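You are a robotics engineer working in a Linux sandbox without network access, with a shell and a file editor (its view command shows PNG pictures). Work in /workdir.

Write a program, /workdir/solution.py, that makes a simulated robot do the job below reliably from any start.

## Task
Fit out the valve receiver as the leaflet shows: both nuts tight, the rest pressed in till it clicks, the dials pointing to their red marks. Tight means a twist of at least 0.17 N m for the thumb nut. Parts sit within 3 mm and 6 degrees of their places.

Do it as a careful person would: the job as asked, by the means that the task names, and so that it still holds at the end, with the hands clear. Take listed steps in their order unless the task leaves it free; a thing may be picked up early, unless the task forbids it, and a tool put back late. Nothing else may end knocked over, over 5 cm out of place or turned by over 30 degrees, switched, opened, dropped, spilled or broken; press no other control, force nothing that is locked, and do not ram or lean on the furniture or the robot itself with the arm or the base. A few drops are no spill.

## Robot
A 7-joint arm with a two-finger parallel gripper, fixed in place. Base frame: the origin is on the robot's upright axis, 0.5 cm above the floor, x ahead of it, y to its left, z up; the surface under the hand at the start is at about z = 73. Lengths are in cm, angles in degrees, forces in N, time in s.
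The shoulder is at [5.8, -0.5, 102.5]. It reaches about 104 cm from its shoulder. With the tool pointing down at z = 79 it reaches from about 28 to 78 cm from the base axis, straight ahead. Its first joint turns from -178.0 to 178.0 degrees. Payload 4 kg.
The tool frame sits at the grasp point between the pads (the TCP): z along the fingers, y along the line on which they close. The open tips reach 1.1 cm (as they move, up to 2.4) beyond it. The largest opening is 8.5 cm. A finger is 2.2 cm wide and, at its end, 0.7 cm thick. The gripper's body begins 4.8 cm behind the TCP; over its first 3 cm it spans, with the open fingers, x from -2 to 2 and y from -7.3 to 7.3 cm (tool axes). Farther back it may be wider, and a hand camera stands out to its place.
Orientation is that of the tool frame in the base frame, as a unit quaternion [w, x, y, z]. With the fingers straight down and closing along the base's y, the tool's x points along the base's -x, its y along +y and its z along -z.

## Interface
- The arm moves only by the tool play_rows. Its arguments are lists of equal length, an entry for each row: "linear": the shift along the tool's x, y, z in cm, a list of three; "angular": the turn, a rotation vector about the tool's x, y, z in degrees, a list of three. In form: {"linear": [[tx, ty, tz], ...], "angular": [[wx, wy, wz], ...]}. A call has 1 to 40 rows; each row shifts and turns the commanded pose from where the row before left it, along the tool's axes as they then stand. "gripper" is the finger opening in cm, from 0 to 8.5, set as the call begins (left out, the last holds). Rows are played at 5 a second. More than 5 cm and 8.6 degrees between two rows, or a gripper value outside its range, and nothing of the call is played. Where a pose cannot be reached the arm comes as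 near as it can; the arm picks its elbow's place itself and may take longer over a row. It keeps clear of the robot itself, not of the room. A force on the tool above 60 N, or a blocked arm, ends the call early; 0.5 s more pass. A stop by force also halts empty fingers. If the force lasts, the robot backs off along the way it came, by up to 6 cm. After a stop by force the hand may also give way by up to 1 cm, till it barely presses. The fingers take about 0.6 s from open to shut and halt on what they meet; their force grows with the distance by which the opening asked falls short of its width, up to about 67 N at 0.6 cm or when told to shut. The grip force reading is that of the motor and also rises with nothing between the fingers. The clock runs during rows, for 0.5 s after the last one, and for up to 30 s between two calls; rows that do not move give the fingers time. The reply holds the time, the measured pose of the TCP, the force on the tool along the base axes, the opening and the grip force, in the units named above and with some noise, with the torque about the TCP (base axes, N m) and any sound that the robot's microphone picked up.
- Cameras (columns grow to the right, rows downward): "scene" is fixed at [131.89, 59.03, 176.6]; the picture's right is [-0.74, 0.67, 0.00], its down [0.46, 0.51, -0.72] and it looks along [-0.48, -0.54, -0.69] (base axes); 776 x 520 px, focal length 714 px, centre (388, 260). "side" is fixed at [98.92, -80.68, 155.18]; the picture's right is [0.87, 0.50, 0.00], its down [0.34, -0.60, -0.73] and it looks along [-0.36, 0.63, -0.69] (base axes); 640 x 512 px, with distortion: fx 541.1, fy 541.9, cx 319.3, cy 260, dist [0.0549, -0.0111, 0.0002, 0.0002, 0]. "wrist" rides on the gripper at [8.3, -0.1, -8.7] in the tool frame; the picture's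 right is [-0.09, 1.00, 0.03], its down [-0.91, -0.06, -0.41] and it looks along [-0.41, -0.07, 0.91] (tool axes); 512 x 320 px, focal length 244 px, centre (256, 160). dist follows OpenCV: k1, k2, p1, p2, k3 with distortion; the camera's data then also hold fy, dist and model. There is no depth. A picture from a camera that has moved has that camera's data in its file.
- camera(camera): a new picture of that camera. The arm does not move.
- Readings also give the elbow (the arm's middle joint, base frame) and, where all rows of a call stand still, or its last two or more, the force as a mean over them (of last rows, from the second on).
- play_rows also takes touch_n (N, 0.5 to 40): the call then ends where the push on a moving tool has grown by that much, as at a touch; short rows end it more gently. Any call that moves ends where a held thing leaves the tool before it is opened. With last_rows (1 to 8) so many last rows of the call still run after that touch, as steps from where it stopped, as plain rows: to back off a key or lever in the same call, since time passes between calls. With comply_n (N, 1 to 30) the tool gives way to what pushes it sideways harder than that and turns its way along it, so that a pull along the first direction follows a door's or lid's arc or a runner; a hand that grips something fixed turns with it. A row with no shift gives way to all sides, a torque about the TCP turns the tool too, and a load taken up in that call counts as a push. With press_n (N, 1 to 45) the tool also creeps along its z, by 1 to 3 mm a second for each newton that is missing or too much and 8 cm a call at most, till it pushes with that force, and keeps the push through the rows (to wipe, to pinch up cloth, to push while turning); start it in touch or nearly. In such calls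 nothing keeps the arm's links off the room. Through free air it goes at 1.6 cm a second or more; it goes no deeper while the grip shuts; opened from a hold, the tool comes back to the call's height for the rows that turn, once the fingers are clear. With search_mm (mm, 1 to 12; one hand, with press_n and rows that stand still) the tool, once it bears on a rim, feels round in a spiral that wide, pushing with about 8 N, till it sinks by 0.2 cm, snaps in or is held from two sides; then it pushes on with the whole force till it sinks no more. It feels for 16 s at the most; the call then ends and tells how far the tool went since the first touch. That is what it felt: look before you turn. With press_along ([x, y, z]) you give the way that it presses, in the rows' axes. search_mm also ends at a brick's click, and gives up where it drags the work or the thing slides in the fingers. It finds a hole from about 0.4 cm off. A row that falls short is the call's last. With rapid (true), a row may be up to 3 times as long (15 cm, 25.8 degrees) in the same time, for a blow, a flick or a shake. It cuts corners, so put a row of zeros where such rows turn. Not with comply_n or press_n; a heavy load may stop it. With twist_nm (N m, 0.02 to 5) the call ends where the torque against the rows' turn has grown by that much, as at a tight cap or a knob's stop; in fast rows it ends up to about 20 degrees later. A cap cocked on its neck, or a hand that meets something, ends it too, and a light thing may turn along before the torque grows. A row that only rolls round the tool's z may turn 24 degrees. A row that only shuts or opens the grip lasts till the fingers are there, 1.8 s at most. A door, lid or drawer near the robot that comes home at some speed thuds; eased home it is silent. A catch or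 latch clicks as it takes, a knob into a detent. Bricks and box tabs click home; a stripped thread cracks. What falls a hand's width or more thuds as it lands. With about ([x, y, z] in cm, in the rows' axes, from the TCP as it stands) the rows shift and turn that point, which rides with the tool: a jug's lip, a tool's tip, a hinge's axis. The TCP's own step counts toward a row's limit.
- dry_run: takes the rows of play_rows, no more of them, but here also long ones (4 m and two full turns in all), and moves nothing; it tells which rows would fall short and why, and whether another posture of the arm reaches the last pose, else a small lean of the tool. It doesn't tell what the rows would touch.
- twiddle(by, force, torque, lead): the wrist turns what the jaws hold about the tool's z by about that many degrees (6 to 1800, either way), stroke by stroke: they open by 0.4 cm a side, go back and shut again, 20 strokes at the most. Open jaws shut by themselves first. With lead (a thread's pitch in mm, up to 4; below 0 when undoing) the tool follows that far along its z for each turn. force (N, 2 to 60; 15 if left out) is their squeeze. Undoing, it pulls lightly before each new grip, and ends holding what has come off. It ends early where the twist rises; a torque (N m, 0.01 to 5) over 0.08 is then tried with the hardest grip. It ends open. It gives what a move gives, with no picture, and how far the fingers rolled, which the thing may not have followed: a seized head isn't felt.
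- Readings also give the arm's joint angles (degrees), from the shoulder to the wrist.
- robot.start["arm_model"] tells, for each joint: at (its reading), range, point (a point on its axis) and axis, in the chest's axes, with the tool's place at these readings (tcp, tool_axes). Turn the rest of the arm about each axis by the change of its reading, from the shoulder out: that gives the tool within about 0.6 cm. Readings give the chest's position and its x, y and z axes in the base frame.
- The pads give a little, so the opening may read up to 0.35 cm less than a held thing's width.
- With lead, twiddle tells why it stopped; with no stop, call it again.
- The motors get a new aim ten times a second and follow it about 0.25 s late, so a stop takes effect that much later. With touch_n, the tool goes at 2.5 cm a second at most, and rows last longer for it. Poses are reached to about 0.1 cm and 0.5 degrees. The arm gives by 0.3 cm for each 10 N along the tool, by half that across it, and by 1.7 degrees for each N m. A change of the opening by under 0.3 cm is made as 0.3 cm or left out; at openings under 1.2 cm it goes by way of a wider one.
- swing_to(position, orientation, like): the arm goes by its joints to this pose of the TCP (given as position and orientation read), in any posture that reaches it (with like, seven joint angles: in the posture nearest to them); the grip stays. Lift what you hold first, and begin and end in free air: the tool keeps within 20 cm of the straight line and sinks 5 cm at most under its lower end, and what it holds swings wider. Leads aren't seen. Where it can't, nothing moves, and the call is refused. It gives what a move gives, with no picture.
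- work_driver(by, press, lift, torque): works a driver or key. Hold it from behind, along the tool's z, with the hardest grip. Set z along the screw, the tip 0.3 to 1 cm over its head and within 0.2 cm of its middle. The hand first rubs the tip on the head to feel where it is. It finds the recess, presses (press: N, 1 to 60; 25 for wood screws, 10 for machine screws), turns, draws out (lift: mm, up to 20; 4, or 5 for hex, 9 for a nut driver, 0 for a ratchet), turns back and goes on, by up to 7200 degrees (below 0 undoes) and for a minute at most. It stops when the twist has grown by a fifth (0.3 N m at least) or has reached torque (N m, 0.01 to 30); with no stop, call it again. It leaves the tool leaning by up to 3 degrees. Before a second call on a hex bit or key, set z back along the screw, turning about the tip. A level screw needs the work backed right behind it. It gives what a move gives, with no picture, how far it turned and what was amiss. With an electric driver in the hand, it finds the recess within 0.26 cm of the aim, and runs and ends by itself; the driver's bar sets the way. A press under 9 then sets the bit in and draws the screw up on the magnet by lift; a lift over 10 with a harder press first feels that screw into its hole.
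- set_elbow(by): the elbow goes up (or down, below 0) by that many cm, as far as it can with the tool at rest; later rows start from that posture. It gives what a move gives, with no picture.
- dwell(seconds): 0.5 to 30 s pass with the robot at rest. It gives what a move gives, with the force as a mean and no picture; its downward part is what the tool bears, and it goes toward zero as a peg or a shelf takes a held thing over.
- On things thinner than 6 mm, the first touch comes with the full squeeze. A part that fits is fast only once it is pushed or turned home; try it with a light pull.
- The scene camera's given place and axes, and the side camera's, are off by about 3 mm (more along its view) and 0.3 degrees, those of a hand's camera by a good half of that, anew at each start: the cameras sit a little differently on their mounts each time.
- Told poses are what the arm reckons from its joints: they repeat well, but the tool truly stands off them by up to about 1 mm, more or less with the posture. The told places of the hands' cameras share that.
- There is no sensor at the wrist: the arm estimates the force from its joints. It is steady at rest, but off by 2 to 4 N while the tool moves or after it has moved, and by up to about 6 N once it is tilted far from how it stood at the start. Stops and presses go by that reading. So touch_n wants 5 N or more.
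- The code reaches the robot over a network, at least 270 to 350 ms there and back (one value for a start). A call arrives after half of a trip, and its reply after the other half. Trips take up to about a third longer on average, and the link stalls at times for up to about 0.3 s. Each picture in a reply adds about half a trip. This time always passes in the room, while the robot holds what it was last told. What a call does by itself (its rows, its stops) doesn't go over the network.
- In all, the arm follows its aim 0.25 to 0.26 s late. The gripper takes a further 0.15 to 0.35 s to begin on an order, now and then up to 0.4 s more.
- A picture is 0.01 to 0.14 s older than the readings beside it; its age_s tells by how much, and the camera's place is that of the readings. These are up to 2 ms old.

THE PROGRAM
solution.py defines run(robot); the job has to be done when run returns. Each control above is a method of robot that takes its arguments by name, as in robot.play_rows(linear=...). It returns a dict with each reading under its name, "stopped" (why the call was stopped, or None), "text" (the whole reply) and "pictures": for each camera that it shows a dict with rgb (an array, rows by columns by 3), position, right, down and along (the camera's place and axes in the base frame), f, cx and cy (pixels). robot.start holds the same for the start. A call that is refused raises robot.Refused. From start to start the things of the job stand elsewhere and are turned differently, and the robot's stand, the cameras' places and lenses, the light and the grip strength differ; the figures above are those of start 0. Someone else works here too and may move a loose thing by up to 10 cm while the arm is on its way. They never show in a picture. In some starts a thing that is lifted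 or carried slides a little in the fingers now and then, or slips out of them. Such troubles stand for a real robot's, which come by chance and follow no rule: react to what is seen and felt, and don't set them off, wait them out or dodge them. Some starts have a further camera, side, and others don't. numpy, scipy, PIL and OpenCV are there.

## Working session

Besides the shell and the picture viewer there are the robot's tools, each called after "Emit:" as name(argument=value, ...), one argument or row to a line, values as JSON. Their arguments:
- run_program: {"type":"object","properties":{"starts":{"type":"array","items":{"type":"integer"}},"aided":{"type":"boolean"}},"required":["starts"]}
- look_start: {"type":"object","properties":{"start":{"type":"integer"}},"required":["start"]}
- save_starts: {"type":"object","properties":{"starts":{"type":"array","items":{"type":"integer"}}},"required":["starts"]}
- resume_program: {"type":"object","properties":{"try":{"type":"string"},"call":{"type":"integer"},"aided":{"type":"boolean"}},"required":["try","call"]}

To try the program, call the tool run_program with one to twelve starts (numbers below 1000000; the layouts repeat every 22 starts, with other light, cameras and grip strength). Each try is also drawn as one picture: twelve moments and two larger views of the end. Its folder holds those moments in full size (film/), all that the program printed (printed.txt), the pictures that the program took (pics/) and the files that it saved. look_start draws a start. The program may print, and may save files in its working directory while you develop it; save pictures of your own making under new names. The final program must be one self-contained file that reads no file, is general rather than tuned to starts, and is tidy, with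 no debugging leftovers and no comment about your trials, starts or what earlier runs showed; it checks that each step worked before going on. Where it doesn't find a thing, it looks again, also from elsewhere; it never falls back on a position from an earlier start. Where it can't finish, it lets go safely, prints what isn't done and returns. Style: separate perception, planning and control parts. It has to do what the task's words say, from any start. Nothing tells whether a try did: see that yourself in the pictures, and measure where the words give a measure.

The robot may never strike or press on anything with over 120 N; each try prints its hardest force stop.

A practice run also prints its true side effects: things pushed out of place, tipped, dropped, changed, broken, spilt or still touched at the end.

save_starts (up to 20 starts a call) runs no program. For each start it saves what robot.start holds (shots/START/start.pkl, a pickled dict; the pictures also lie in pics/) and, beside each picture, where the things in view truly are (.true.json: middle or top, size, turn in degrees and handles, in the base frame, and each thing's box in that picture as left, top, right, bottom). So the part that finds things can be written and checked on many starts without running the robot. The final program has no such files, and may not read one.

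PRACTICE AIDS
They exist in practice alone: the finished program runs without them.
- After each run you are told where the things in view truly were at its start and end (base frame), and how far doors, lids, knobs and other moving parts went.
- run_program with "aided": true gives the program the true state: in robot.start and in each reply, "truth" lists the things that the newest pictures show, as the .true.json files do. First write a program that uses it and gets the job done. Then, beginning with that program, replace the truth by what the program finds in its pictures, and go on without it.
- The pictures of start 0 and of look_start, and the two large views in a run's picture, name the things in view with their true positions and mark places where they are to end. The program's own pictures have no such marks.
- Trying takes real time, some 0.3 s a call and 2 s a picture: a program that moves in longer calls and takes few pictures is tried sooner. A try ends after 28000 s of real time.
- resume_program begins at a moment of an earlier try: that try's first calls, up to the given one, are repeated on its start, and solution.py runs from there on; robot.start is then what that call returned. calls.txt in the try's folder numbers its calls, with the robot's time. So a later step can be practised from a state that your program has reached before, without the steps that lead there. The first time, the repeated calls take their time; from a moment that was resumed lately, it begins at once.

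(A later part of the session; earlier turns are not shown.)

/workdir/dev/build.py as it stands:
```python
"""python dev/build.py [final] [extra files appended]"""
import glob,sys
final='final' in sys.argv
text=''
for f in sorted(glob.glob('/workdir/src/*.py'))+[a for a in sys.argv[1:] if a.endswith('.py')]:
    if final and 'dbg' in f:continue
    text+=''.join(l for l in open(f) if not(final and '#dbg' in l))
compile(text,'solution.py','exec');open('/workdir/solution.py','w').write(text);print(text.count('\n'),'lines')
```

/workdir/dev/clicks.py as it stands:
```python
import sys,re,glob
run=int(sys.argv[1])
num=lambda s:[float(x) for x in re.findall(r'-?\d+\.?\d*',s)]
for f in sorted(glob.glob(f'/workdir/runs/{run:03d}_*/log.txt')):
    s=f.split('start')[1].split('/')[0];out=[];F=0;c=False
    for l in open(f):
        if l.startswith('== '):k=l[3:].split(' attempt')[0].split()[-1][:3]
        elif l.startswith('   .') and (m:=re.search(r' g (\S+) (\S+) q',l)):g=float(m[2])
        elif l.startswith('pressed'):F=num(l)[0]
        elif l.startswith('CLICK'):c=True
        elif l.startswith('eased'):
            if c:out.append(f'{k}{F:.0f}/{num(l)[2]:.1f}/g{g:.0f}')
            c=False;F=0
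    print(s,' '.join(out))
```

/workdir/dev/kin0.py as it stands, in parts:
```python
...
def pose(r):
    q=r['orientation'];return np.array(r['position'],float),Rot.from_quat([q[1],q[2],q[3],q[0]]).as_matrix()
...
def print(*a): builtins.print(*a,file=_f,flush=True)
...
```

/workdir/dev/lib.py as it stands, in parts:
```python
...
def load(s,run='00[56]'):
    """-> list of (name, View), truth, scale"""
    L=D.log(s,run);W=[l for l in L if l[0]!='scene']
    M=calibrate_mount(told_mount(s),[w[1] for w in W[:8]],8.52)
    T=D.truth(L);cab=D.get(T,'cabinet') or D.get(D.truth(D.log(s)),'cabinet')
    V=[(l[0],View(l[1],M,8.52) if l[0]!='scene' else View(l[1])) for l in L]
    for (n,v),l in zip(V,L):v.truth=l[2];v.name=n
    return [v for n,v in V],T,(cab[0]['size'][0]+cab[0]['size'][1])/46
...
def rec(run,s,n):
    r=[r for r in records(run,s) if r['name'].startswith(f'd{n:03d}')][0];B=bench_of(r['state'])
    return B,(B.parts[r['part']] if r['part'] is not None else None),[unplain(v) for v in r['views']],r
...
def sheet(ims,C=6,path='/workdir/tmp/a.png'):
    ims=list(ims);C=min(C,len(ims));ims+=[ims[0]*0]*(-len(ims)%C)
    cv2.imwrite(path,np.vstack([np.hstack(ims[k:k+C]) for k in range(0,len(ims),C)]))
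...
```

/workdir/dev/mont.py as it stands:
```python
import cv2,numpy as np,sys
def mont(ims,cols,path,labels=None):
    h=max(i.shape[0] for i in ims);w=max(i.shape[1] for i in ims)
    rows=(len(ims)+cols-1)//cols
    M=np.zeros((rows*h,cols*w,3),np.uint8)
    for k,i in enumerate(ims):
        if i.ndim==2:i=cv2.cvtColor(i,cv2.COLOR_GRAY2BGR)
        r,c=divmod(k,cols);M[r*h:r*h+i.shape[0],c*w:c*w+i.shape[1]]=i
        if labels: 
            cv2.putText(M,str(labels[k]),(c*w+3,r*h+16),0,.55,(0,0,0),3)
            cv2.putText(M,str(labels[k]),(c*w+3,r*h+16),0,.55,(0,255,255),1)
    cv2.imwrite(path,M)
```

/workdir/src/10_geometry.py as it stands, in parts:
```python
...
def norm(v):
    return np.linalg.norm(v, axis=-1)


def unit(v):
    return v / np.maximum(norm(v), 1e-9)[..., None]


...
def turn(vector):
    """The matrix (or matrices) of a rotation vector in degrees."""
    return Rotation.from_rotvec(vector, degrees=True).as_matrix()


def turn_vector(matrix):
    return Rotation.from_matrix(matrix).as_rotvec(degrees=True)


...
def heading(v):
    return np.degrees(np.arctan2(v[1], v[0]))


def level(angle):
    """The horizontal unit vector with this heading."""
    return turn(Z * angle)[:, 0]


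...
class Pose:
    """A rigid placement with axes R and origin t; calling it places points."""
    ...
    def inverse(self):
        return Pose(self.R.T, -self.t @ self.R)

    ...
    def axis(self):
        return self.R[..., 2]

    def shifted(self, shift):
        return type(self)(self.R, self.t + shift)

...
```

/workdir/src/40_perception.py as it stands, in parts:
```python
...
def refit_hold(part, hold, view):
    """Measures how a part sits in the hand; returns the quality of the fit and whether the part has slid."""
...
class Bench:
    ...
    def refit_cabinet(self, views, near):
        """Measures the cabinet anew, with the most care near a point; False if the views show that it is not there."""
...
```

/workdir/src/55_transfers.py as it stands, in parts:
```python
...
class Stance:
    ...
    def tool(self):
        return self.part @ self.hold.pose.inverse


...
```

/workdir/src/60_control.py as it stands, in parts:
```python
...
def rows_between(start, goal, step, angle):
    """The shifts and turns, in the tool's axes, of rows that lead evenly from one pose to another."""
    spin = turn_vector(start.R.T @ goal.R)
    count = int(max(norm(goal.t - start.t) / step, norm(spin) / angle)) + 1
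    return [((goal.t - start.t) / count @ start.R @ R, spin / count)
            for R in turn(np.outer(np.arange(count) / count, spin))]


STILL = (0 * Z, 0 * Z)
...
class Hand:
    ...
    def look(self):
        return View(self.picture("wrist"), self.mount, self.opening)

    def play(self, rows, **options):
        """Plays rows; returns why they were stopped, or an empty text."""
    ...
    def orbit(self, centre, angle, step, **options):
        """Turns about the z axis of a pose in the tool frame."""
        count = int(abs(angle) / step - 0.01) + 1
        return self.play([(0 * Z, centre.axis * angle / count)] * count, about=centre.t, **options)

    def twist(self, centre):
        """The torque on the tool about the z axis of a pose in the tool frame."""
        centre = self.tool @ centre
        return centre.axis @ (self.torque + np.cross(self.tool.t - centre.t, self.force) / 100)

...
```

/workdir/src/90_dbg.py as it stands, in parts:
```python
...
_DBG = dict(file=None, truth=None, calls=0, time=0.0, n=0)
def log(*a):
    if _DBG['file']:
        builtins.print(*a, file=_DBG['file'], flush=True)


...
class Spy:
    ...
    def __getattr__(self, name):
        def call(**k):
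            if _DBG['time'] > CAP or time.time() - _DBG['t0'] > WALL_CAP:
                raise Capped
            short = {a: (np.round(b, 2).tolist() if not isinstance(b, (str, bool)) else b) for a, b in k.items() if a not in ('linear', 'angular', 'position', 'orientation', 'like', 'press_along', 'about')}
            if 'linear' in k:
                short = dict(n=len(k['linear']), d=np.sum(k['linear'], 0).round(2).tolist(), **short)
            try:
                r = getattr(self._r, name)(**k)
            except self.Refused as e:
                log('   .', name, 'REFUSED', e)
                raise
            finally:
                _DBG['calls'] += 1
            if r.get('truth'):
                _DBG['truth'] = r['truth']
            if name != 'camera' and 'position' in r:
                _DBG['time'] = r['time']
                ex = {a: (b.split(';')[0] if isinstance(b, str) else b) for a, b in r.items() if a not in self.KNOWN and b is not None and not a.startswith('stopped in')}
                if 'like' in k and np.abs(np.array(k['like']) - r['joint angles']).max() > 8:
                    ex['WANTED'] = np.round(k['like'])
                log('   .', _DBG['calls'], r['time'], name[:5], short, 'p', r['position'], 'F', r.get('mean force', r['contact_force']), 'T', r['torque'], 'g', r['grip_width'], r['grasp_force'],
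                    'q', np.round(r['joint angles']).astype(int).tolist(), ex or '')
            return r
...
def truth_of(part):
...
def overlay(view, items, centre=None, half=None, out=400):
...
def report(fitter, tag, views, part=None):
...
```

```bash
cd /workdir && grep '^X\|^d0' runs/013_start6/log.txt | sed 's/stopped in //'
```

```text
X sight [-0.52 -0.71 -0.49]
X (-0.18, 0.0, 0) h 0.03 [ 0.02 -0.1 ] F [-0.   -0.14  1.1 ] row 9:
X (-0.12, 0.0, 0) h 0.01 [ 0.06 -0.07] F [-0.94 -1.18 -0.19] row 8:
X (-0.06, 0.0, 0) h 0.03 [-0.03 -0.05] F [-0.95 -1.75  0.21] row 8:
X (0.0, 0.0, 0) h -0.00 [-0.   -0.05] F [-1.44 -1.24  0.71] row 8:
X (0.06, 0.0, 0) h 0.00 [-0.01 -0.02] F [-0.37 -0.91 -0.5 ] row 8:
X (0.12, 0.0, 0) h 0.02 [ 0.04 -0.1 ] F [-0.79 -0.    9.6 ] 
X (0.18, 0.0, 0) h 0.01 [0.05 0.02] F [-0.71  0.01 -1.1 ] row 8:
X (-0.18, -0.06, 0) h 0.00 [ 0.   -0.08] F [-1.27  0.03  0.1 ] row 9:
X (-0.12, -0.06, 0) h 0.01 [-0.05 -0.1 ] F [ 0.25 -1.7   0.51] row 8:
X (-0.06, -0.06, 0) h 0.03 [-0.04 -0.05] F [ 0.4  -1.14 -0.99] row 8:
X (0.0, -0.06, 0) h 0.00 [0.06 0.01] F [-0.72 -0.84 -0.3 ] row 8:
X (0.06, -0.06, 0) h 0.00 [0.02 0.02] F [-0.42  0.01 -0.  ] row 8:
X (0.12, -0.06, 0) h 0.01 [ 0.07 -0.07] F [-2.04  1.15  8.69] 
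X (0.18, -0.06, 0) h -0.01 [-0.04  0.06] F [-1.07 -0.61  0.2 ] row 8:
X (-0.18, 0.06, 0) h 0.03 [ 0.07 -0.1 ] F [-1.89  1.09 -1.41] row 9:
X (-0.12, 0.06, 0) h 0.02 [ 0.04 -0.03] F [-0.85  0.16 -0.2 ] row 8:
X (-0.06, 0.06, 0) h -0.00 [ 0.04 -0.15] F [-0.25 -2.05  0.01] row 8:
X (0.0, 0.06, 0) h -0.01 [ 0.07 -0.04] F [-0.18  2.24  7.49] 
X (0.06, 0.06, 0) h 0.01 [0.02 0.01] F [-0.16 -0.99 -0.79] row 8:
X (0.12, 0.06, 0) h -0.02 [-0.02  0.03] F [-0.84  0.58 -0.3 ] row 8:
X (0.18, 0.06, 0) h 0.01 [ 0.05 -0.17] F [-1.13 -0.12 -0.4 ] row 8:
X (-0.18, -0.12, 0) h 0.01 [-0.07 -0.07] F [ 0.2  -0.64  0.5 ] row 9:
X (-0.12, -0.12, 0) h 0.01 [ 0.04 -0.07] F [-0.74 -0.93  7.9 ] 
X (-0.06, -0.12, 0) h 0.02 [ 0.02 -0.  ] F [-1.64 -0.89 -0.3 ] row 8:
X (0.0, -0.12, 0) h 0.00 [-0.06 -0.02] F [-0.87 -0.83  0.9 ] row 8:
X (0.06, -0.12, 0) h -0.00 [ 0.05 -0.05] F [-1.8   2.63  8.28] 
X (0.12, -0.12, 0) h -0.02 [-0.05  0.04] F [ 0.32 -1.76  2.91] row 8:
X (0.18, -0.12, 0) h -0.04 [ 0.02 -0.11] F [-0.96  2.04  7.39] 
X (-0.18, 0.12, 0) h -0.02 [-0.01  0.09] F [ 0.26 -0.99  1.11] row 9:
X (-0.12, 0.12, 0) h -0.01 [ 0.02 -0.03] F [-0.57 -0.13 -0.1 ] row 8:
X (-0.06, 0.12, 0) h -0.01 [0.02 0.  ] F [ 0.05 -0.92 -0.2 ] row 8:
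X (0.0, 0.12, 0) h -0.03 [ 0.1  -0.11] F [-0.74 -1.08  6.11] 
X (0.06, 0.12, 0) h -0.02 [-0.12  0.14] F [-0.02 -0.86 -1.3 ] row 8:
X (0.12, 0.12, 0) h -0.03 [-0.01 -0.03] F [-2.27 -0.38  0.6 ] row 8:
X (0.18, 0.12, 0) h -0.02 [-0.04 -0.03] F [-1.33  0.81  1.89] row 8:
X (-0.18, -0.18, 0) h 0.01 [ 0.03 -0.09] F [ 1.02  1.53 -0.21] row 9:
X (-0.12, -0.18, 0) h 0.01 [ 0.02 -0.02] F [-0.03  2.05 -0.61] row 8:
X (-0.06, -0.18, 0) h -0.03 [ 0.03 -0.02] F [ 0.47 -1.36 -0.59] row 8:
X (0.0, -0.18, 0) h -0.01 [ 0.06 -0.11] F [-2.35 -0.55  7.4 ] 
X (0.06, -0.18, 0) h -0.05 [-0.02  0.07] F [-2.3  -1.79 -0.09] row 8:
X (0.12, -0.18, 0) h -0.01 [ 0.04 -0.02] F [ 0.27 -0.42  1.5 ] row 8:
X (0.18, -0.18, 0) h -0.01 [-0.03 -0.07] F [-0.59 -0.66  7.4 ] 
X (-0.18, 0.18, 0) h -0.02 [-0.01  0.01] F [-1.08 -0.76 -0.3 ] row 9:
X (-0.12, 0.18, 0) h -0.03 [ 0.01 -0.11] F [-2.06 -0.59  1.8 ] row 8:
X (-0.06, 0.18, 0) h -0.03 [ 0.06 -0.03] F [-0.98  0.77  7.89] 
X (0.0, 0.18, 0) h -0.02 [-0.02 -0.01] F [ 0.57 -0.01  0.  ] row 8:
X (0.06, 0.18, 0) h -0.11 [ 0.05 -0.16] F [-1.8  -0.99  6.4 ] 
X (0.12, 0.18, 0) h -0.04 [-0.04  0.07] F [-1.13  0.78  8.69] 
X (0.18, 0.18, 0) h -0.02 [0.01 0.06] F [ 0.07 -0.08 -1.2 ] row 8:
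d001_end_goldvalve q 0.25 true-est [0.16 0.01 0.04] tilt 1/0 yaw -135.0/136
d002_end_goldvalve q 0.23 true-est [0.16 0.01 0.04] tilt 1/0 yaw -135.0/136
```

```bash
cd /workdir/dev && cat > v1.py <<'E'
from lib import *
import sys
ims=[]
for a in sys.argv[1:]:
    r,n=a.split(':');run,s=map(int,r.split('_'))
    B,p,vs,r=rec(run,s,int(n))
    for v in vs:
        ims.append(overlay(v,[],p.pose.t-0.5*p.pose.axis,2.2,500))
        ims.append(overlay(v,[(p.shape,p.pose),(B.cabinet_shape,B.cabinet)],p.pose.t-0.5*p.pose.axis,2.2,500))
        ims.append(overlay(v,[(p.shape,p.pose),(B.cabinet_shape,B.cabinet)],p.middle,6,500))
sheet(ims,3)
E
python v1.py 11_6:25 13_6:1
```

```text
(no output)
```

View /workdir/tmp/a.png

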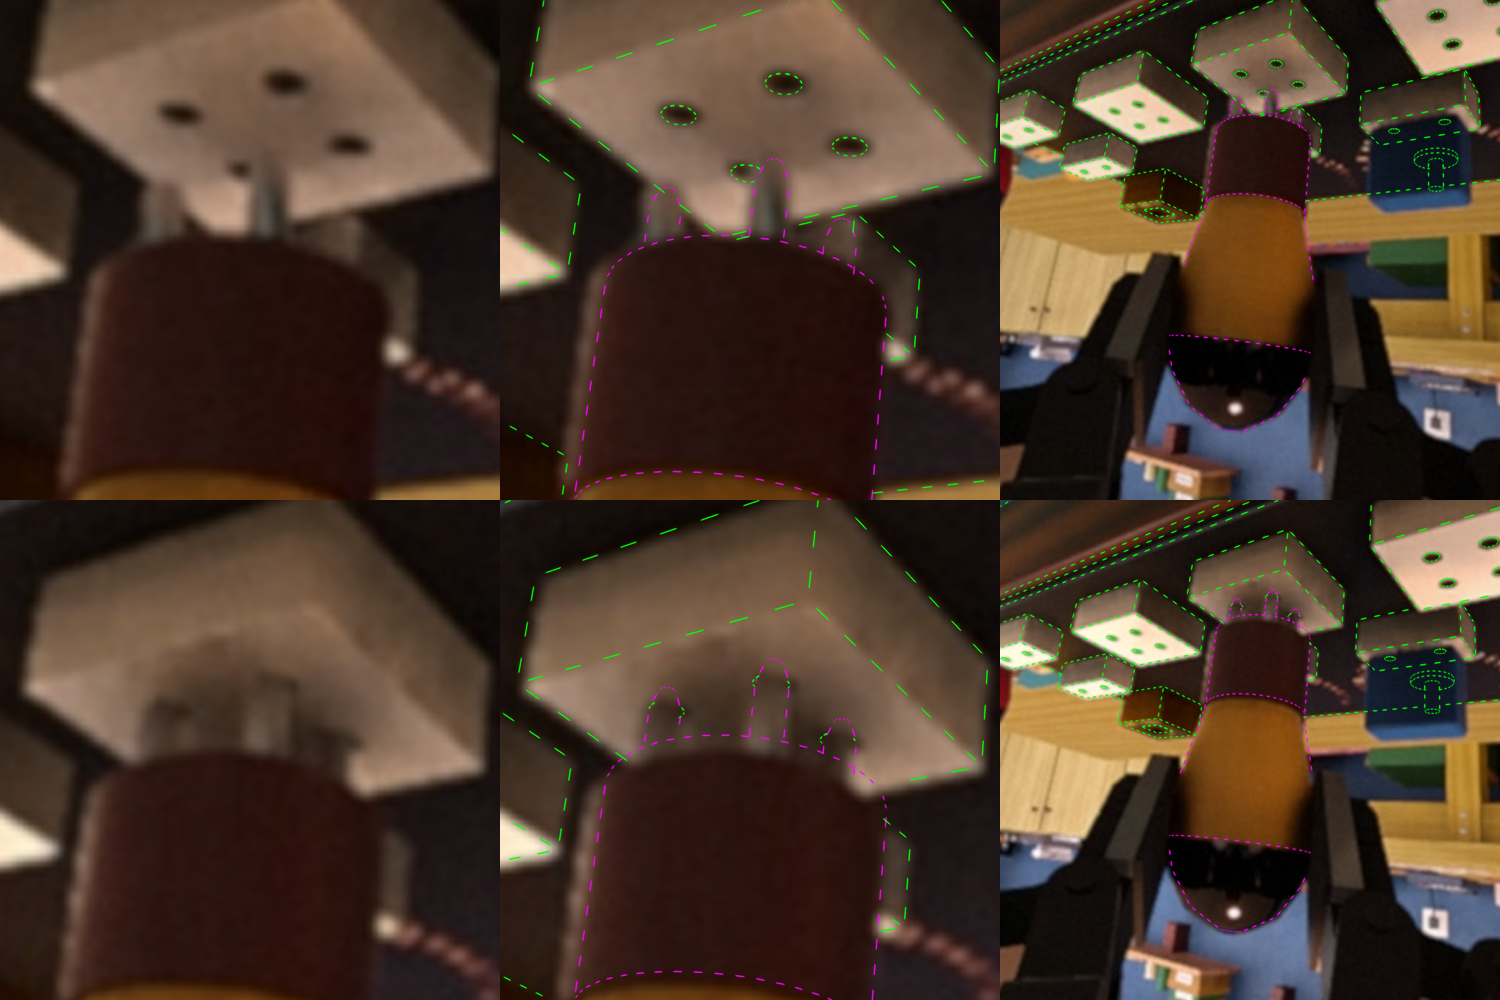

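```bash
cd /workdir && cat > tmp/e3.py <<'E'
def experiment(fitter, part):
    hand, bench = fitter.hand, fitter.bench
    seat = bench.seat(part); seat = min((seat @ Pose(turn(Z*a)) for a in range(0,360,90)), key=lambda s: norm(turn_vector(s.R.T@part.pose.R)))
    on=bench.cabinet.inverse@seat
    at=lambda x,y,h,r: seat@Pose(turn(Z*r),(x,y,part.depth+h))@hand.hold.pose.inverse
    H=lambda: seat.inverse(part.pose.t)[2]-part.depth
    def poke(x,y):
        nonlocal seat
        hand.play(rows_between(hand.tool,hand.tool.shifted(seat.axis*max(0.4-H(),0.3)),0.45,1))
        view=hand.look();hand.hold.expected=hand.hold.pose;refit_hold(part,hand.hold,view);bench.refit_cabinet([view],seat.t);seat=bench.cabinet@on
        report(fitter,'seat',[view],part)
        lead=-0.1*unit((seat.t-hand.arm.shoulder)*[1,1,0])
        hand.play(rows_between(hand.tool,at(x,y,0.1,0),0.3,3)+rows_between(at(x,y,0.1,0),at(x,y,-0.5,0).shifted(lead),0.22,1))
        e=seat.inverse@part.pose;out=[('%.2f'%H(),e.t[:2]-(x,y),(hand.force@seat.R).round())]
        for a in (4,-8,12,-16):
            if H()<-0.25:break
            st=hand.orbit(hand.hold.pose,a,1.1,twist_nm=0.35)
            e=seat.inverse@part.pose;out.append('%.2f r%.0f F%.0f T%.2f'%(H(),heading(e.R[:,0]),hand.force[2],hand.twist(hand.hold.pose))+'S'*bool(st))
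        log('X',(x,y),'IN' if H()<-0.25 else '--',*out[0],out[1:],e.t[:2])
        report(fitter,'stuck',[hand.look()],part)
    for x,y in [(0,0),(.1,0),(0,.1),(-.1,0),(0,-.1),(.1,.1),(-.1,.1),(-.1,-.1),(.1,-.1),(.2,0),(0,.2),(-.2,0),(0,-.2),(.1,.2),(.2,.1),(0,0)]:poke(x,y)
E
python dev/resume.py 11_6:25 tmp/e3.py
```

```text
2755 lines
d025_seat_goldvalve try 011_start6 call 203 471.9 s play_rows
```

Emit:
resume_program(
  try="011_start6",
  call=205,
  aided=true,
)

```text
start 6: the program ran to its end; ended at 730 s after 129 calls; force stops 0; side effects: wireless gold valve is still touched; picture: runs/014_start6/film.png
truly, at the start (base frame, cm): receiver cabinet middle [45.2, 47.0, 78.2], turned 136.0 degrees; iron transformer middle [20.8, 61.7, 76.8], turned 150.0 degrees; red valve middle [58.1, 31.4, 78.9], turned 36.0 degrees; gold valve middle [60.2, 10.3, 75.6], turned -139.0 degrees; silver valve middle [52.4, 27.0, 78.9], turned -129.0 degrees; green tuning coil middle [65.1, 24.2, 78.4], turned 138.0 degrees; orange tuning coil middle [69.9, 18.9, 74.8], turned -132.0 degrees; plug-in condenser middle [52.9, 22.2, 75.5], turned -10.0 degrees; plug-in condenser middle [73.9, 32.2, 75.3], turned 116.0 degrees; tuning dial middle [34.8, 61.6, 75.8], turned 150.0 degrees; tuning dial middle [16.0, 76.9, 75.1], turned -150.0 degrees; pilot light middle [62.2, 35.4, 76.6], turned 130.0 degrees; thumb nut middle [29.8, 44.6, 75.6], turned 116.0 degrees; thumb nut middle [27.9, 60.5, 75.6], turned -149.0 degrees; loudspeaker horn middle [23.8, 52.9, 80.1], turned -132.0 degrees
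truly, at the end (base frame, cm): receiver cabinet middle [45.3, 47.0, 78.2], turned 136.0 degrees; iron transformer middle [20.8, 61.7, 76.8], turned 150.0 degrees; red valve middle [58.1, 31.4, 78.9], turned 36.0 degrees; gold valve middle [42.1, 43.5, 85.1], turned -145.0 degrees; silver valve middle [52.4, 27.0, 78.9], turned -129.0 degrees; green tuning coil middle [65.1, 24.2, 78.4], turned 138.0 degrees; orange tuning coil middle [69.9, 18.9, 74.8], turned -132.0 degrees; plug-in condenser middle [43.0, 48.4, 81.9], turned 137.0 degrees; plug-in condenser middle [46.8, 44.8, 81.9], turned 136.0 degrees; tuning dial middle [34.8, 61.6, 75.8], turned 150.0 degrees; tuning dial middle [16.0, 76.9, 75.1], turned -150.0 degrees; pilot light middle [62.2, 35.4, 76.6], turned 130.0 degrees; thumb nut middle [29.9, 44.7, 75.6], turned 116.0 degrees; thumb nut middle [27.9, 60.5, 75.6], turned -149.0 degrees; loudspeaker horn middle [23.9, 52.9, 80.1], turned -132.0 degrees; teal project board middle [43.6, 43.9, 76.4], turned 138.0 degrees
```

```bash
cd /workdir && grep '^X\|^d0.*seat' runs/014_start6/log.txt | sed 's/_seat_goldvalve//'
```

```text
d001 q 0.67 true-est [ 0.03  0.02 -0.02] tilt 1/1 yaw -135.0/136
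X (0, 0) -- 0.02 [ 0.03 -0.04] [-1.  0.  8.] ['0.02 r3 F3 T-0.11S', '-0.06 r1 F1 T0.31S', '0.01 r13 F2 T0.21', '-0.05 r-3 F1 T0.26'] [ 0.08 -0.04]
d003 q 0.63 true-est [-0.04  0.08 -0.09] tilt 0/0 yaw -139.0/133
X (0.1, 0) -- -0.00 [-0.01 -0.03] [-1.  0.  7.] ['-0.17 r4 F6 T-0.12', '0.02 r-2 F-1 T0.34S', '-0.01 r2 F-1 T0.12S', '0.02 r-15 F0 T0.28'] [ 0.07 -0.  ]
d005 q 0.63 true-est [ 0.03  0.03 -0.04] tilt 1/1 yaw -150.0/122
X (0, 0.1) -- 0.01 [-0.   -0.03] [ 0. -1.  7.] ['-0.09 r4 F6 T0.08', '-0.01 r-1 F1 T0.22S', '-0.03 r11 F1 T0.23', '-0.02 r-5 F3 T0.12'] [0.01 0.11]
d007 q 0.53 true-est [-0.03 -0.01 -0.04] tilt 1/1 yaw -140.0/131
X (-0.1, 0) -- -0.03 [ 0.09 -0.  ] [ 0. -0.  7.] ['-0.01 r4 F4 T0.25S', '-0.02 r-4 F3 T0.36', '-0.04 r8 F2 T0.14', '-0.06 r4 F0 T0.42S'] [-0.01  0.01]
d009 q 0.58 true-est [-0.04  0.02 -0.04] tilt 1/1 yaw -131.0/140
X (0, -0.1) -- -0.02 [-0.02 -0.13] [-0.  0.  6.] ['-0.02 r4 F5 T0.36', '-0.04 r-4 F6 T0.23', '-0.06 r4 F-1 T0.26S', '-0.03 r-11 F2 T0.41'] [ 0.02 -0.13]
d011 q 0.54 true-est [-0.05  0.04 -0.03] tilt 1/1 yaw -147.0/125
X (0.1, 0.1) -- 0.02 [ 0.04 -0.05] [-1. -1.  6.] ['0.02 r4 F8 T0.04', '0.03 r-4 F6 T0.10', '0.03 r8 F5 T0.07', '0.02 r-1 F-2 T0.14S'] [0.11 0.08]
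d013 q 0.60 true-est [ 0.03  0.04 -0.01] tilt 0/0 yaw -136.0/135
X (-0.1, 0.1) -- -0.01 [ 0.12 -0.15] [ 0. -1.  8.] ['-0.00 r4 F4 T-0.11S', '-0.01 r-4 F3 T0.25', '-0.05 r8 F3 T0.20', '-0.05 r-8 F3 T0.36'] [-0.17  0.02]
d015 q 0.54 true-est [ 0.01 -0.02 -0.06] tilt 1/1 yaw -143.0/128
X (-0.1, -0.1) -- -0.01 [-0.1   0.03] [-2.  1.  7.] ['-0.01 r4 F7 T0.18', '-0.08 r-4 F4 T0.27', '-0.06 r8 F5 T-0.00', '-0.07 r-3 F-1 T0.29S'] [ 0.09 -0.1 ]
d017 q 0.42 true-est [-0.01  0.03 -0.04] tilt 1/0 yaw -137.0/134
X (0.1, -0.1) -- -0.09 [-0.04  0.05] [-1.  2.  6.] ['-0.01 r4 F1 T0.38S', '-0.01 r-4 F-1 T0.21', '-0.02 r8 F-1 T0.18', '-0.02 r-8 F-1 T0.18'] [ 0.01 -0.05]
d019 q 0.44 true-est [-0.06  0.03 -0.09] tilt 1/1 yaw -143.0/128
X (0.2, 0) -- -0.04 [-0.16 -0.03] [-2.  1.  7.] ['-0.03 r3 F0 T0.07S', '-0.02 r-4 F4 T0.10', '-0.04 r7 F2 T0.20', '-0.05 r-9 F5 T0.25'] [0.07 0.16]
d021 q 0.50 true-est [-0.    0.06 -0.04] tilt 2/3 yaw -143.0/128
X (0, 0.2) -- -0.01 [0.01 0.04] [-2. -1.  6.] ['-0.01 r4 F5 T0.03', '-0.02 r-4 F7 T0.07', '-0.03 r8 F4 T0.21', '-0.02 r-8 F6 T0.29'] [0.03 0.21]
d023 q 0.38 true-est [-0.02  0.02  0.  ] tilt 0/1 yaw -143.0/128
X (-0.2, 0) -- -0.01 [-0.04 -0.05] [ 0. -1.  7.] ['-0.01 r4 F8 T0.16', '-0.01 r-4 F6 T0.43', '-0.02 r4 F0 T0.12S', '-0.01 r-12 F-0 T0.10'] [-0.27 -0.09]
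d025 q 0.54 true-est [-0.01  0.01  0.01] tilt 0/0 yaw -146.0/124
X (0, -0.2) -- 0.02 [ 0.11 -0.05] [-1.  0.  8.] ['0.02 r4 F6 T0.33', '0.01 r-4 F7 T0.10', '0.01 r8 F7 T0.19', '0.02 r-8 F7 T0.26'] [ 0.12 -0.24]
d027 q 0.48 true-est [-0.03  0.02 -0.  ] tilt 0/0 yaw -143.0/128
X (0.1, 0.2) -- 0.02 [-0.08  0.03] [-1. -1. 10.] ['0.01 r4 F9 T0.14', '-0.00 r-4 F10 T0.16', '-0.00 r8 F10 T0.17', '-0.03 r-8 F10 T0.32'] [0.14 0.27]
d029 q 0.41 true-est [-0.02  0.07  0.01] tilt 0/1 yaw -142.0/129
X (0.2, 0.1) -- 0.04 [-0.05  0.  ] [-1.  1. 10.] ['0.02 r3 F12 T0.19', '0.02 r-4 F11 T0.23', '0.02 r7 F10 T0.14', '0.02 r-9 F9 T0.22'] [0.25 0.01]
d031 q 0.48 true-est [-0.04  0.04 -0.02] tilt 1/0 yaw -143.0/128
X (0, 0) -- 0.02 [-0.08  0.11] [ 1. -0. 13.] ['0.01 r4 F13 T0.12', '-0.01 r-4 F13 T0.30', '-0.04 r6 F1 T0.48S', '-0.05 r-10 F-0 T0.27'] [0.06 0.03]
```

```bash
cd /workdir && python dev/clicks.py 10 | head -20; cat > tmp/e4.py <<'E'
def experiment(fitter, part):
    hand, bench = fitter.hand, fitter.bench
    seat = bench.seat(part); seat = min((seat @ Pose(turn(Z*a)) for a in range(0,360,90)), key=lambda s: norm(turn_vector(s.R.T@part.pose.R)))
    on=bench.cabinet.inverse@seat
    at=lambda x,y,h,r: seat@Pose(turn(Z*r),(x,y,part.depth+h))@hand.hold.pose.inverse
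    H=lambda: seat.inverse(part.pose.t)[2]-part.depth
    def S():
        e=seat.inverse@part.pose;return 'h%.2f %s r%.0f F%.0f'%(H(),e.t[:2],heading(e.R[:,0]),hand.force[2])
    def poke(how,x,y,r):
        nonlocal seat
        hand.play(rows_between(hand.tool,hand.tool.shifted(seat.axis*max(0.4-H(),0.3)),0.45,1))
        view=hand.look();hand.hold.expected=hand.hold.pose;refit_hold(part,hand.hold,view);bench.refit_cabinet([view],seat.t);seat=bench.cabinet@on
        report(fitter,'seat',[view],part)
        hand.play(rows_between(hand.tool,at(x,y,0.1,r),0.3,3)+rows_between(at(x,y,0.1,r),at(x,y,-0.3,r),0.22,1))
        out=[S()];t0=_DBG['time']
        k=dict(press_along=-seat.axis@hand.tool.R);foot=hand.hold.pose(-Z*0.93);ax=hand.hold.pose.R
        if how=='A':hand.play([(0*Z,ax[:,2]*a) for a in [0]*2+[1]*4+[-1]*8+[1]*4],press_n=14,about=foot,**k)
        if how=='B':hand.play([STILL]*5,press_n=12,search_mm=2,**k)
        if how=='b':hand.play([STILL]*5,press_n=12,search_mm=3,**k)
        if how=='C':hand.play([STILL]*12,press_n=16,**k)
        if how=='D':
            path=[0*Z]*3+[level(a)*2.5 for a in range(0,721,45)]+[0*Z]
            hand.play([(0*Z,ax@d) for d in np.diff(path,axis=0)],press_n=14,about=foot,**k)
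        log('X',how,(x,y,r),'IN' if H()<-0.25 else '--',out[0],'=>',S(),'t%.0f'%(_DBG['time']-t0))
        report(fitter,'stuck',[hand.look()],part)
    for x,y,r in [(0.03,0.03,1),(0.03,0.03,3),(.1,.1,1),(-.05,-.05,1)]:
        for how in 'CADBb':
            poke(how,x,y,r)
            if hand.clicked:return log('X click')
E
python dev/resume.py 11_6:25 tmp/e4.py
```

```text
0 con12/0.1/g67 dia20/0.1/g67 dia12/0.2/g67 lig20/0.1/g66 coi40/0.5/g66 coi30/0.2/g67 val20/0.1/g65 val20/0.0/g67 hor12/0.0/g67
1 con40/-0.0/g51 con40/0.1/g51 dia40/0.1/g51 dia40/0.1/g51 coi40/0.1/g50 coi40/0.2/g50 val20/0.2/g50 val30/0.1/g50 val30/0.1/g51 hor40/0.2/g51
13 con30/0.1/g51 con20/0.1/g51 dia40/0.2/g51 dia40/-0.0/g51 lig20/-0.2/g51 coi40/-0.5/g50 coi30/0.2/g51 val30/-0.0/g51 val30/0.0/g51 val30/0.1/g51 hor45/-0.8/g51
14 con0/0.1/g85 con0/0.1/g84 dia40/0.2/g85 lig0/0.1/g84 coi40/0.1/g84 coi30/0.1/g85 val20/0.0/g85 val30/0.0/g85 val20/0.1/g85 hor45/-0.9/g85
15 con20/0.1/g95 con20/0.0/g95 dia30/0.2/g94 dia30/0.1/g95 lig12/0.2/g95 coi0/0.1/g95 coi30/0.0/g91 val30/0.2/g92 val20/0.1/g90 val20/0.2/g93
16 con12/0.1/g40 con0/0.1/g40 dia30/0.2/g40 dia30/0.1/g40 lig12/0.1/g40 coi20/0.2/g40 coi40/-0.0/g40 val30/0.1/g39 val20/0.1/g39 val30/0.1/g40
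2 con30/0.0/g52 dia30/0.3/g52 dia30/0.2/g52 lig0/0.2/g52 coi40/-0.3/g51 coi30/0.4/g52 val12/0.2/g52 val12/0.0/g52 val0/0.2/g51 hor12/0.2/g51
29 con40/-0.1/g32 dia40/0.3/g32 dia40/-0.0/g32 lig12/-0.1/g32 coi12/0.2/g32 coi0/0.1/g32 val12/0.0/g32 val30/0.0/g32 val0/0.2/g32
3 con12/0.1/g30 con12/0.1/g31 dia30/0.2/g31 dia40/-0.3/g30 lig0/0.2/g31 coi0/0.0/g31 coi12/0.3/g31 val12/0.1/g31 val0/0.2/g31 val0/0.2/g31 hor30/-0.2/g31
31 con40/0.1/g70 con40/0.1/g70 dia40/0.1/g70 dia40/0.2/g70 lig0/0.1/g70 coi45/0.1/g70 coi40/0.2/g70 val12/0.3/g70 val0/0.2/g68 val0/0.2/g70 hor0/0.1/g70
4 con20/-0.0/g33 con20/0.0/g33 dia12/0.0/g33 dia12/0.0/g33 lig12/0.1/g33 coi12/0.3/g34 coi20/0.1/g32 val45/-3.2/g33 val20/0.0/g33 val20/-0.0/g32 hor12/0.0/g33
6 con30/-0.1/g41 con30/0.0/g41 dia20/0.2/g41 dia30/-0.1/g41 lig12/0.2/g41 coi30/-0.9/g39 coi30/-0.7/g40 val12/-0.0/g41 val0/0.0/g41 val20/0.1/g41 hor30/-0.8/g40
2763 lines
d025_seat_goldvalve try 011_start6 call 203 471.9 s play_rows
```

Emit:
resume_program(
  try="011_start6",
  call=205,
  aided=true,
)

```text
start 6: the program ran to its end; ended at 488 s after 11 calls; force stops 0; side effects: wireless gold valve is still touched; picture: runs/015_start6/film.png
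truly, at the start (base frame, cm): receiver cabinet middle [45.2, 47.0, 78.2], turned 136.0 degrees; iron transformer middle [20.8, 61.7, 76.8], turned 150.0 degrees; red valve middle [58.1, 31.4, 78.9], turned 36.0 degrees; gold valve middle [60.2, 10.3, 75.6], turned -139.0 degrees; silver valve middle [52.4, 27.0, 78.9], turned -129.0 degrees; green tuning coil middle [65.1, 24.2, 78.4], turned 138.0 degrees; orange tuning coil middle [69.9, 18.9, 74.8], turned -132.0 degrees; plug-in condenser middle [52.9, 22.2, 75.5], turned -10.0 degrees; plug-in condenser middle [73.9, 32.2, 75.3], turned 116.0 degrees; tuning dial middle [34.8, 61.6, 75.8], turned 150.0 degrees; tuning dial middle [16.0, 76.9, 75.1], turned -150.0 degrees; pilot light middle [62.2, 35.4, 76.6], turned 130.0 degrees; thumb nut middle [29.8, 44.6, 75.6], turned 116.0 degrees; thumb nut middle [27.9, 60.5, 75.6], turned -149.0 degrees; loudspeaker horn middle [23.8, 52.9, 80.1], turned -132.0 degrees
truly, at the end (base frame, cm): receiver cabinet middle [45.3, 47.0, 78.2], turned 136.0 degrees; iron transformer middle [20.8, 61.7, 76.8], turned 150.0 degrees; red valve middle [58.1, 31.4, 78.9], turned 36.0 degrees; gold valve middle [42.1, 43.7, 84.1], turned -133.0 degrees; silver valve middle [52.4, 27.0, 78.9], turned -129.0 degrees; green tuning coil middle [65.1, 24.2, 78.4], turned 138.0 degrees; orange tuning coil middle [69.9, 18.9, 74.8], turned -132.0 degrees; plug-in condenser middle [43.0, 48.4, 81.9], turned 137.0 degrees; plug-in condenser middle [46.8, 44.8, 81.9], turned 136.0 degrees; tuning dial middle [34.8, 61.6, 75.8], turned 150.0 degrees; tuning dial middle [16.0, 76.9, 75.1], turned -150.0 degrees; pilot light middle [62.2, 35.4, 76.6], turned 130.0 degrees; thumb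 nut middle [29.9, 44.7, 75.6], turned 116.0 degrees; thumb nut middle [27.9, 60.5, 75.6], turned -149.0 degrees; loudspeaker horn middle [23.9, 52.9, 80.1], turned -132.0 degrees; teal project board middle [43.6, 43.9, 76.4], turned 138.0 degrees
```

```bash
cd /workdir && grep '^X\|^d0.*seat' runs/015_start6/log.txt | sed 's/_seat_goldvalve//;s/true-est//'
```

```text
d001 q 0.67  [ 0.03  0.02 -0.02] tilt 1/1 yaw -135.0/136
X C (0.03, 0.03, 1) -- h0.02 [ 0.05 -0.02] r1 F6 => h-0.25 [ 0.02 -0.07] r1 F14 t3
d003 q 0.56  [ 0.07  0.04 -0.07] tilt 0/0 yaw -134.0/137
X A (0.03, 0.03, 1) IN h-0.23 [0.02 0.01] r1 F4 => h-0.93 [-0.02 -0.05] r0 F14 t4
X click
```

```bash
cd /workdir && cat > tmp/e5.py <<'E'
def experiment(fitter, part):
    hand, bench = fitter.hand, fitter.bench
    seat = bench.seat(part); seat = min((seat @ Pose(turn(Z*a)) for a in range(0,360,90)), key=lambda s: norm(turn_vector(s.R.T@part.pose.R)))
    on=bench.cabinet.inverse@seat
    at=lambda x,y,h,r: seat@Pose(turn(Z*r),(x,y,part.depth+h))@hand.hold.pose.inverse
    H=lambda: seat.inverse(part.pose.t)[2]-part.depth
    log('X sight', unit((seat.t - hand.tool(hand.mount.true.t)) @ seat.R), heading(bench.cabinet.R[:,0]))
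    def S():
        e=seat.inverse@part.pose;return 'h%.2f %s r%.0f F%.0f'%(H(),e.t[:2],heading(e.R[:,0]),hand.force[2])
    def poke(x,y,r):
        nonlocal seat
        hand.play(rows_between(hand.tool,hand.tool.shifted(seat.axis*(0.9-H())),0.45,1))
        view=hand.look();hand.hold.expected=hand.hold.pose;refit_hold(part,hand.hold,view);bench.refit_cabinet([view],seat.t);seat=bench.cabinet@on
        report(fitter,'seat',[view],part);tr=truth_of(part)
        hand.play(rows_between(hand.tool,at(x,y,0.1,r),0.3,3)+rows_between(at(x,y,0.1,r),at(x,y,-0.3,r),0.22,1))
        out=[S()];t0=_DBG['time']
        k=dict(press_along=-seat.axis@hand.tool.R);foot=hand.hold.pose(-Z*0.93);ax=hand.hold.pose.R
        hand.play([(0*Z,ax[:,2]*a) for a in [0,0,1,1,0,-1,-1,-1,-1,0,1,1,0]],press_n=14,about=foot,**k)
        log('X',(x,y,r),'IN' if H()<-0.2 else '--',out[0],'=>',S(),tr.split(']')[-1])
        report(fitter,'stuck',[hand.look()],part)
        if hand.clicked:log('X click');raise Capped
        return H()<-0.2
    good=[r for r in (0,2,4,6,8,-2,-4,-6,-8) if poke(0,0,r)]
    r=np.mean(good) if good else R0
    for x,y in [(.1,0),(0,.1),(-.1,0),(0,-.1),(.1,.1),(-.1,.1),(-.1,-.1),(.1,-.1),(.2,0),(0,.2),(-.2,0),(0,-.2),(0,0)]:poke(x,y,r)
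E
grep "d025\|d026" runs/011_start16/log.txt; python - <<'E'
import pickle
f=open('/workdir/runs/011_start16/views.pkl','rb')
while True:
    r=pickle.load(f)
    if r['name'].startswith('d025'):print(r['truth'][0]);break
E
```

```text
d025_seat_goldvalve q 0.52 true-est [ 0.   -0.07 -0.  ] tilt 4/3 yaw -111.0/73
d026_stuck_goldvalve q 0.41 true-est [-0.04 -0.03 -0.05] tilt 5/3 yaw -111.0/73
{'name': 'receiver cabinet', 'centre': [72.1, -13.6, 76.9], 'size': [27.8, 14.8, 6.9], 'yaw': 163.0, 'tilt': 2, 'foot_top_z': [72.9, 81.0]}
```

```bash
cd /workdir && echo "R0=4" >> tmp/e5.py && python dev/resume.py 11_16:25 tmp/e5.py
```

```text
2760 lines
d025_seat_goldvalve try 011_start16 call 176 402.7 s play_rows
```

Emit:
resume_program(
  try="011_start16",
  call=176,
  aided=true,
)

```text
start 16: the program ran to its end; ended at 575 s after 111 calls; force stops 0; side effects: wireless gold valve is still touched; picture: runs/016_start16/film.png
truly, at the start (base frame, cm): receiver cabinet middle [72.1, -13.6, 76.9], turned 163.0 degrees; iron transformer middle [58.3, 15.3, 75.5], turned -99.0 degrees; red valve middle [54.6, -32.7, 75.1], turned 16.0 degrees; gold valve middle [50.2, -37.2, 77.7], turned -99.0 degrees; silver valve middle [51.9, -49.5, 74.5], turned 86.0 degrees; green tuning coil middle [56.3, -42.7, 77.2], turned 86.0 degrees; orange tuning coil middle [61.9, -45.0, 76.6], turned -132.0 degrees; plug-in condenser middle [44.7, -38.9, 73.7], turned -95.0 degrees; plug-in condenser middle [68.0, -31.7, 74.2], turned -73.0 degrees; tuning dial middle [68.0, 2.2, 74.6], turned 57.0 degrees; tuning dial middle [67.8, 23.8, 73.9], turned 117.0 degrees; pilot light middle [61.3, -37.8, 74.3], turned 150.0 degrees; thumb nut middle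 [58.4, 2.5, 74.4], turned 130.0 degrees; thumb nut middle [61.1, 8.0, 74.4], turned 1.0 degrees; loudspeaker horn middle [53.3, 7.4, 78.9], turned 176.0 degrees; receiver leaflet middle [35.9, -11.7, 86.1], turned 86.0 degrees
truly, at the end (base frame, cm): receiver cabinet middle [72.5, -13.9, 76.9], turned 165.0 degrees; iron transformer middle [58.3, 15.2, 75.5], turned -99.0 degrees; red valve middle [54.6, -32.8, 75.1], turned 16.0 degrees; gold valve middle [71.9, -18.5, 83.7], turned -103.0 degrees; silver valve middle [51.9, -49.6, 74.5], turned 86.0 degrees; green tuning coil middle [56.3, -42.7, 77.2], turned 86.0 degrees; orange tuning coil middle [61.9, -45.1, 76.6], turned -132.0 degrees; plug-in condenser middle [75.0, -15.1, 80.4], turned 165.0 degrees; plug-in condenser middle [70.0, -13.8, 80.6], turned 165.0 degrees; tuning dial middle [68.1, 2.1, 74.6], turned 57.0 degrees; tuning dial middle [67.8, 23.8, 73.9], turned 117.0 degrees; pilot light middle [61.3, -37.8, 74.3], turned 149.0 degrees; thumb nut middle [58.4, 2.5, 74.4], turned 130.0 degrees; thumb nut middle [61.2, 7.9, 74.4], turned 1.0 degrees; loudspeaker horn middle [53.4, 7.4, 78.9], turned 176.0 degrees; teal project board middle [58.5, -13.6, 75.2], turned 86.0 degrees
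```

```bash
cd /workdir && grep '^X' runs/016_start16/log.txt
```

```text
X sight [ 0.28 -0.49 -0.82] 163.42790809006266
X (0, 0, 0) -- h0.09 [ 0.01 -0.04] r-0 F5 => h0.08 [-0.   -0.12] r0 F14  tilt 4/3 yaw -111.0/73
X (0, 0, 2) -- h0.10 [ 0.01 -0.04] r2 F9 => h0.10 [ 0.01 -0.05] r2 F14  tilt 3/2 yaw -111.0/74
X (0, 0, 4) -- h0.10 [-0.   -0.06] r4 F9 => h0.10 [ 0.   -0.07] r4 F13  tilt 3/2 yaw -109.0/75
X (0, 0, 6) IN h-0.02 [-0.04  0.09] r6 F8 => h-0.36 [-0.05  0.  ] r6 F13  tilt 3/2 yaw -107.0/77
X (0, 0, 8) -- h0.05 [ 0.05 -0.05] r8 F6 => h-0.02 [ 0.08 -0.09] r8 F14  tilt 4/3 yaw -105.0/79
X (0, 0, -2) -- h0.10 [-0.07  0.37] r-2 F9 => h0.09 [-0.04  0.29] r-2 F13  tilt 5/3 yaw -102.0/82
X (0, 0, -4) -- h0.09 [0.01 0.16] r-4 F10 => h0.10 [0.09 0.  ] r-4 F14  tilt 4/3 yaw -112.0/72
X (0, 0, -6) -- h0.12 [0.12 0.16] r-6 F9 => h0.10 [0.18 0.06] r-6 F13  tilt 4/3 yaw -114.0/70
X (0, 0, -8) -- h0.08 [0.14 0.13] r-8 F8 => h0.07 [0.15 0.05] r-8 F13  tilt 4/3 yaw -116.0/68
X (0.1, 0, 6.0) IN h0.07 [-0.09  0.08] r6 F7 => h-0.37 [-0.03 -0.05] r5 F14  tilt 4/3 yaw -118.0/66
X (0, 0.1, 6.0) -- h0.14 [-0.31  0.04] r6 F3 => h0.12 [-0.28 -0.11] r7 F15  tilt 4/3 yaw -105.0/80
X (-0.1, 0, 6.0) -- h0.16 [-0.28 -0.09] r6 F9 => h0.15 [-0.27 -0.11] r6 F14  tilt 3/2 yaw -103.0/81
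X (0, -0.1, 6.0) -- h0.11 [-0.18 -0.05] r6 F11 => h0.12 [-0.14 -0.16] r6 F14  tilt 3/2 yaw -104.0/81
X (0.1, 0.1, 6.0) IN h0.07 [-0.02  0.07] r6 F9 => h-0.32 [-0.    0.05] r5 F13  tilt 3/2 yaw -104.0/81
X (-0.1, 0.1, 6.0) IN h0.07 [-0.09  0.1 ] r7 F4 => h-0.38 [-0.07  0.1 ] r6 F14  tilt 4/4 yaw -104.0/81
X (-0.1, -0.1, 6.0) -- h0.16 [ 0.12 -0.07] r6 F8 => h0.15 [ 0.11 -0.13] r6 F14  tilt 3/3 yaw -103.0/81
X (0.1, -0.1, 6.0) -- h0.16 [ 0.08 -0.15] r6 F10 => h0.16 [ 0.09 -0.16] r6 F15  tilt 3/2 yaw -103.0/81
X (0.2, 0, 6.0) -- h0.14 [ 0.11 -0.1 ] r6 F11 => h0.14 [ 0.11 -0.11] r6 F14  tilt 3/2 yaw -103.0/81
X (0, 0.2, 6.0) -- h0.16 [0.11 0.09] r6 F11 => h0.15 [0.09 0.09] r6 F14  tilt 3/2 yaw -104.0/81
X (-0.2, 0, 6.0) IN h-0.03 [-0.07  0.1 ] r5 F9 => h-0.35 [-0.08  0.09] r5 F13  tilt 3/2 yaw -103.0/81
X (0, -0.2, 6.0) IN h0.14 [-0.13  0.11] r6 F5 => h-0.32 [-0.02 -0.07] r6 F13  tilt 4/3 yaw -104.0/80
X (0, 0, 6.0) -- h0.13 [-0.21 -0.06] r7 F3 => h0.12 [-0.17 -0.21] r7 F15  tilt 5/5 yaw -103.0/81
```

```bash
cd /workdir && grep -n "X (0, 0, -2)" runs/016_start16/log.txt; awk '/X \(0, 0, 8\)/{f=1} f{print; n++} n>8{exit}' runs/016_start16/log.txt | cut -c1-330; awk '/X \(0.1, 0, 6.0\)/{f=1} f{print; n++} n>14{exit}' runs/016_start16/log.txt | cut -c1-330
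```

```text
48:X (0, 0, -2) -- h0.10 [-0.07  0.37] r-2 F9 => h0.09 [-0.04  0.29] r-2 F13  tilt 5/3 yaw -102.0/82
X (0, 0, 8) -- h0.05 [ 0.05 -0.05] r8 F6 => h-0.02 [ 0.08 -0.09] r8 F14  tilt 4/3 yaw -105.0/79
d010_stuck_goldvalve q 0.46 true-est [-0.01 -0.09 -0.09] tilt 5/2 yaw -103.0/81
   . 27 443.2 play_ {'n': 3, 'd': [-0.19, -0.01, -0.89]} p [71.38, -18.01, 86.23] F [5.4, -0.9, 2.4] T [-0.17, -0.04, 0.03] g 3.25 39.8 q [-18, 54, 1, 56, -9, 63, -136] 
hold q 0.73 [ 0.01  0.   -0.01] [-0.12  1.61  0.02] other 0.73 [ 0.04  0.01 -0.08] [-0.14  1.55  0.02] 
cabinet [ 0.06 -0.02 -0.04] [0.02 0.07 0.1 ] support 0.50 share 0.47
d011_seat_goldvalve q 0.60 true-est [ 0.01 -0.05 -0.07] tilt 5/3 yaw -102.0/82
   . 29 446.0 play_ {'n': 6, 'd': [0.19, 0.01, 0.36]} p [70.97, -17.98, 86.26] F [-0.5, 0.8, 8.7] T [-0.06, 0.57, 0.04] g 3.25 39.4 q [-16, 52, 4, 60, -10, 59, -145] 
   . 30 449.4 play_ {'n': 13, 'd': [0.0, 0.0, 0.0], 'press_n': 14} p [71.05, -17.96, 86.24] F [-2.8, 1.0, 13.3] T [-0.16, 0.41, -0.02] g 3.25 40.3 q [-16, 52, 5, 60, -10, 59, -145] 
X (0, 0, -2) -- h0.10 [-0.07  0.37] r-2 F9 => h0.09 [-0.04  0.29] r-2 F13  tilt 5/3 yaw -102.0/82
X (0.1, 0, 6.0) IN h0.07 [-0.09  0.08] r6 F7 => h-0.37 [-0.03 -0.05] r5 F14  tilt 4/3 yaw -118.0/66
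d020_stuck_goldvalve q 0.43 true-est [ 0.01 -0.02 -0.02] tilt 4/2 yaw -104.0/80
   . 52 482.9 play_ {'n': 3, 'd': [-0.33, -0.01, -1.22]} p [71.36, -18.26, 85.86] F [2.6, 1.3, -0.9] T [0.13, -0.03, -0.21] g 3.25 39.6 q [-18, 52, 3, 60, -12, 58, -135] 
hold q 0.67 [-0.    0.02 -0.  ] [-0.33  1.05  0.09] other 0.68 [ 0.02  0.02 -0.07] [-0.1   1.1   0.03] 
cabinet [ 0.06 -0.05 -0.02] [0.09 0.13 0.14] support 0.51 share 0.44
d021_seat_goldvalve q 0.62 true-est [ 0.03 -0.04 -0.04] tilt 4/3 yaw -105.0/80
   . 54 485.3 play_ {'n': 4, 'd': [0.08, -0.0, 0.05]} p [71.32, -18.57, 86.24] F [0.4, -0.2, 2.6] T [-0.13, 0.12, 0.17] g 3.25 39.3 q [-19, 52, 2, 61, -13, 58, -133] 
   . 55 488.8 play_ {'n': 13, 'd': [0.0, 0.0, 0.0], 'press_n': 14} p [71.4, -18.58, 86.21] F [-2.7, 0.6, 14.6] T [-0.07, 0.22, 0.13] g 3.25 39.6 q [-19, 52, 2, 61, -13, 57, -132] 
X (0, 0.1, 6.0) -- h0.14 [-0.31  0.04] r6 F3 => h0.12 [-0.28 -0.11] r7 F15  tilt 4/3 yaw -105.0/80
d022_stuck_goldvalve q 0.67 true-est [ 0.05 -0.02 -0.09] tilt 3/2 yaw -103.0/81
   . 57 490.6 play_ {'n': 2, 'd': [-0.22, -0.02, -0.75]} p [71.43, -18.57, 86.22] F [0.8, -0.7, 4.9] T [-0.08, 0.09, 0.14] g 3.25 39.3 q [-19, 52, 3, 61, -13, 57, -132] 
hold q 0.68 [ 0.01  0.   -0.  ] [-0.12 -0.01  0.04] other 0.68 [-0.02  0.    0.07] [-0.11 -0.    0.02] 
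cabinet [ 0.    0.   -0.03] [ 0.05 -0.    0.08] support 0.49 share 0.48
d023_seat_goldvalve q 0.65 true-est [ 0.05 -0.03 -0.06] tilt 3/2 yaw -103.0/81
   . 59 492.8 play_ {'n': 3, 'd': [0.09, 0.17, 0.44]} p [71.39, -18.58, 86.22] F [1.3, -1.8, 8.9] T [-0.18, 0.18, 0.12] g 3.25 39.8 q [-19, 52, 3, 62, -13, 56, -133] 
```

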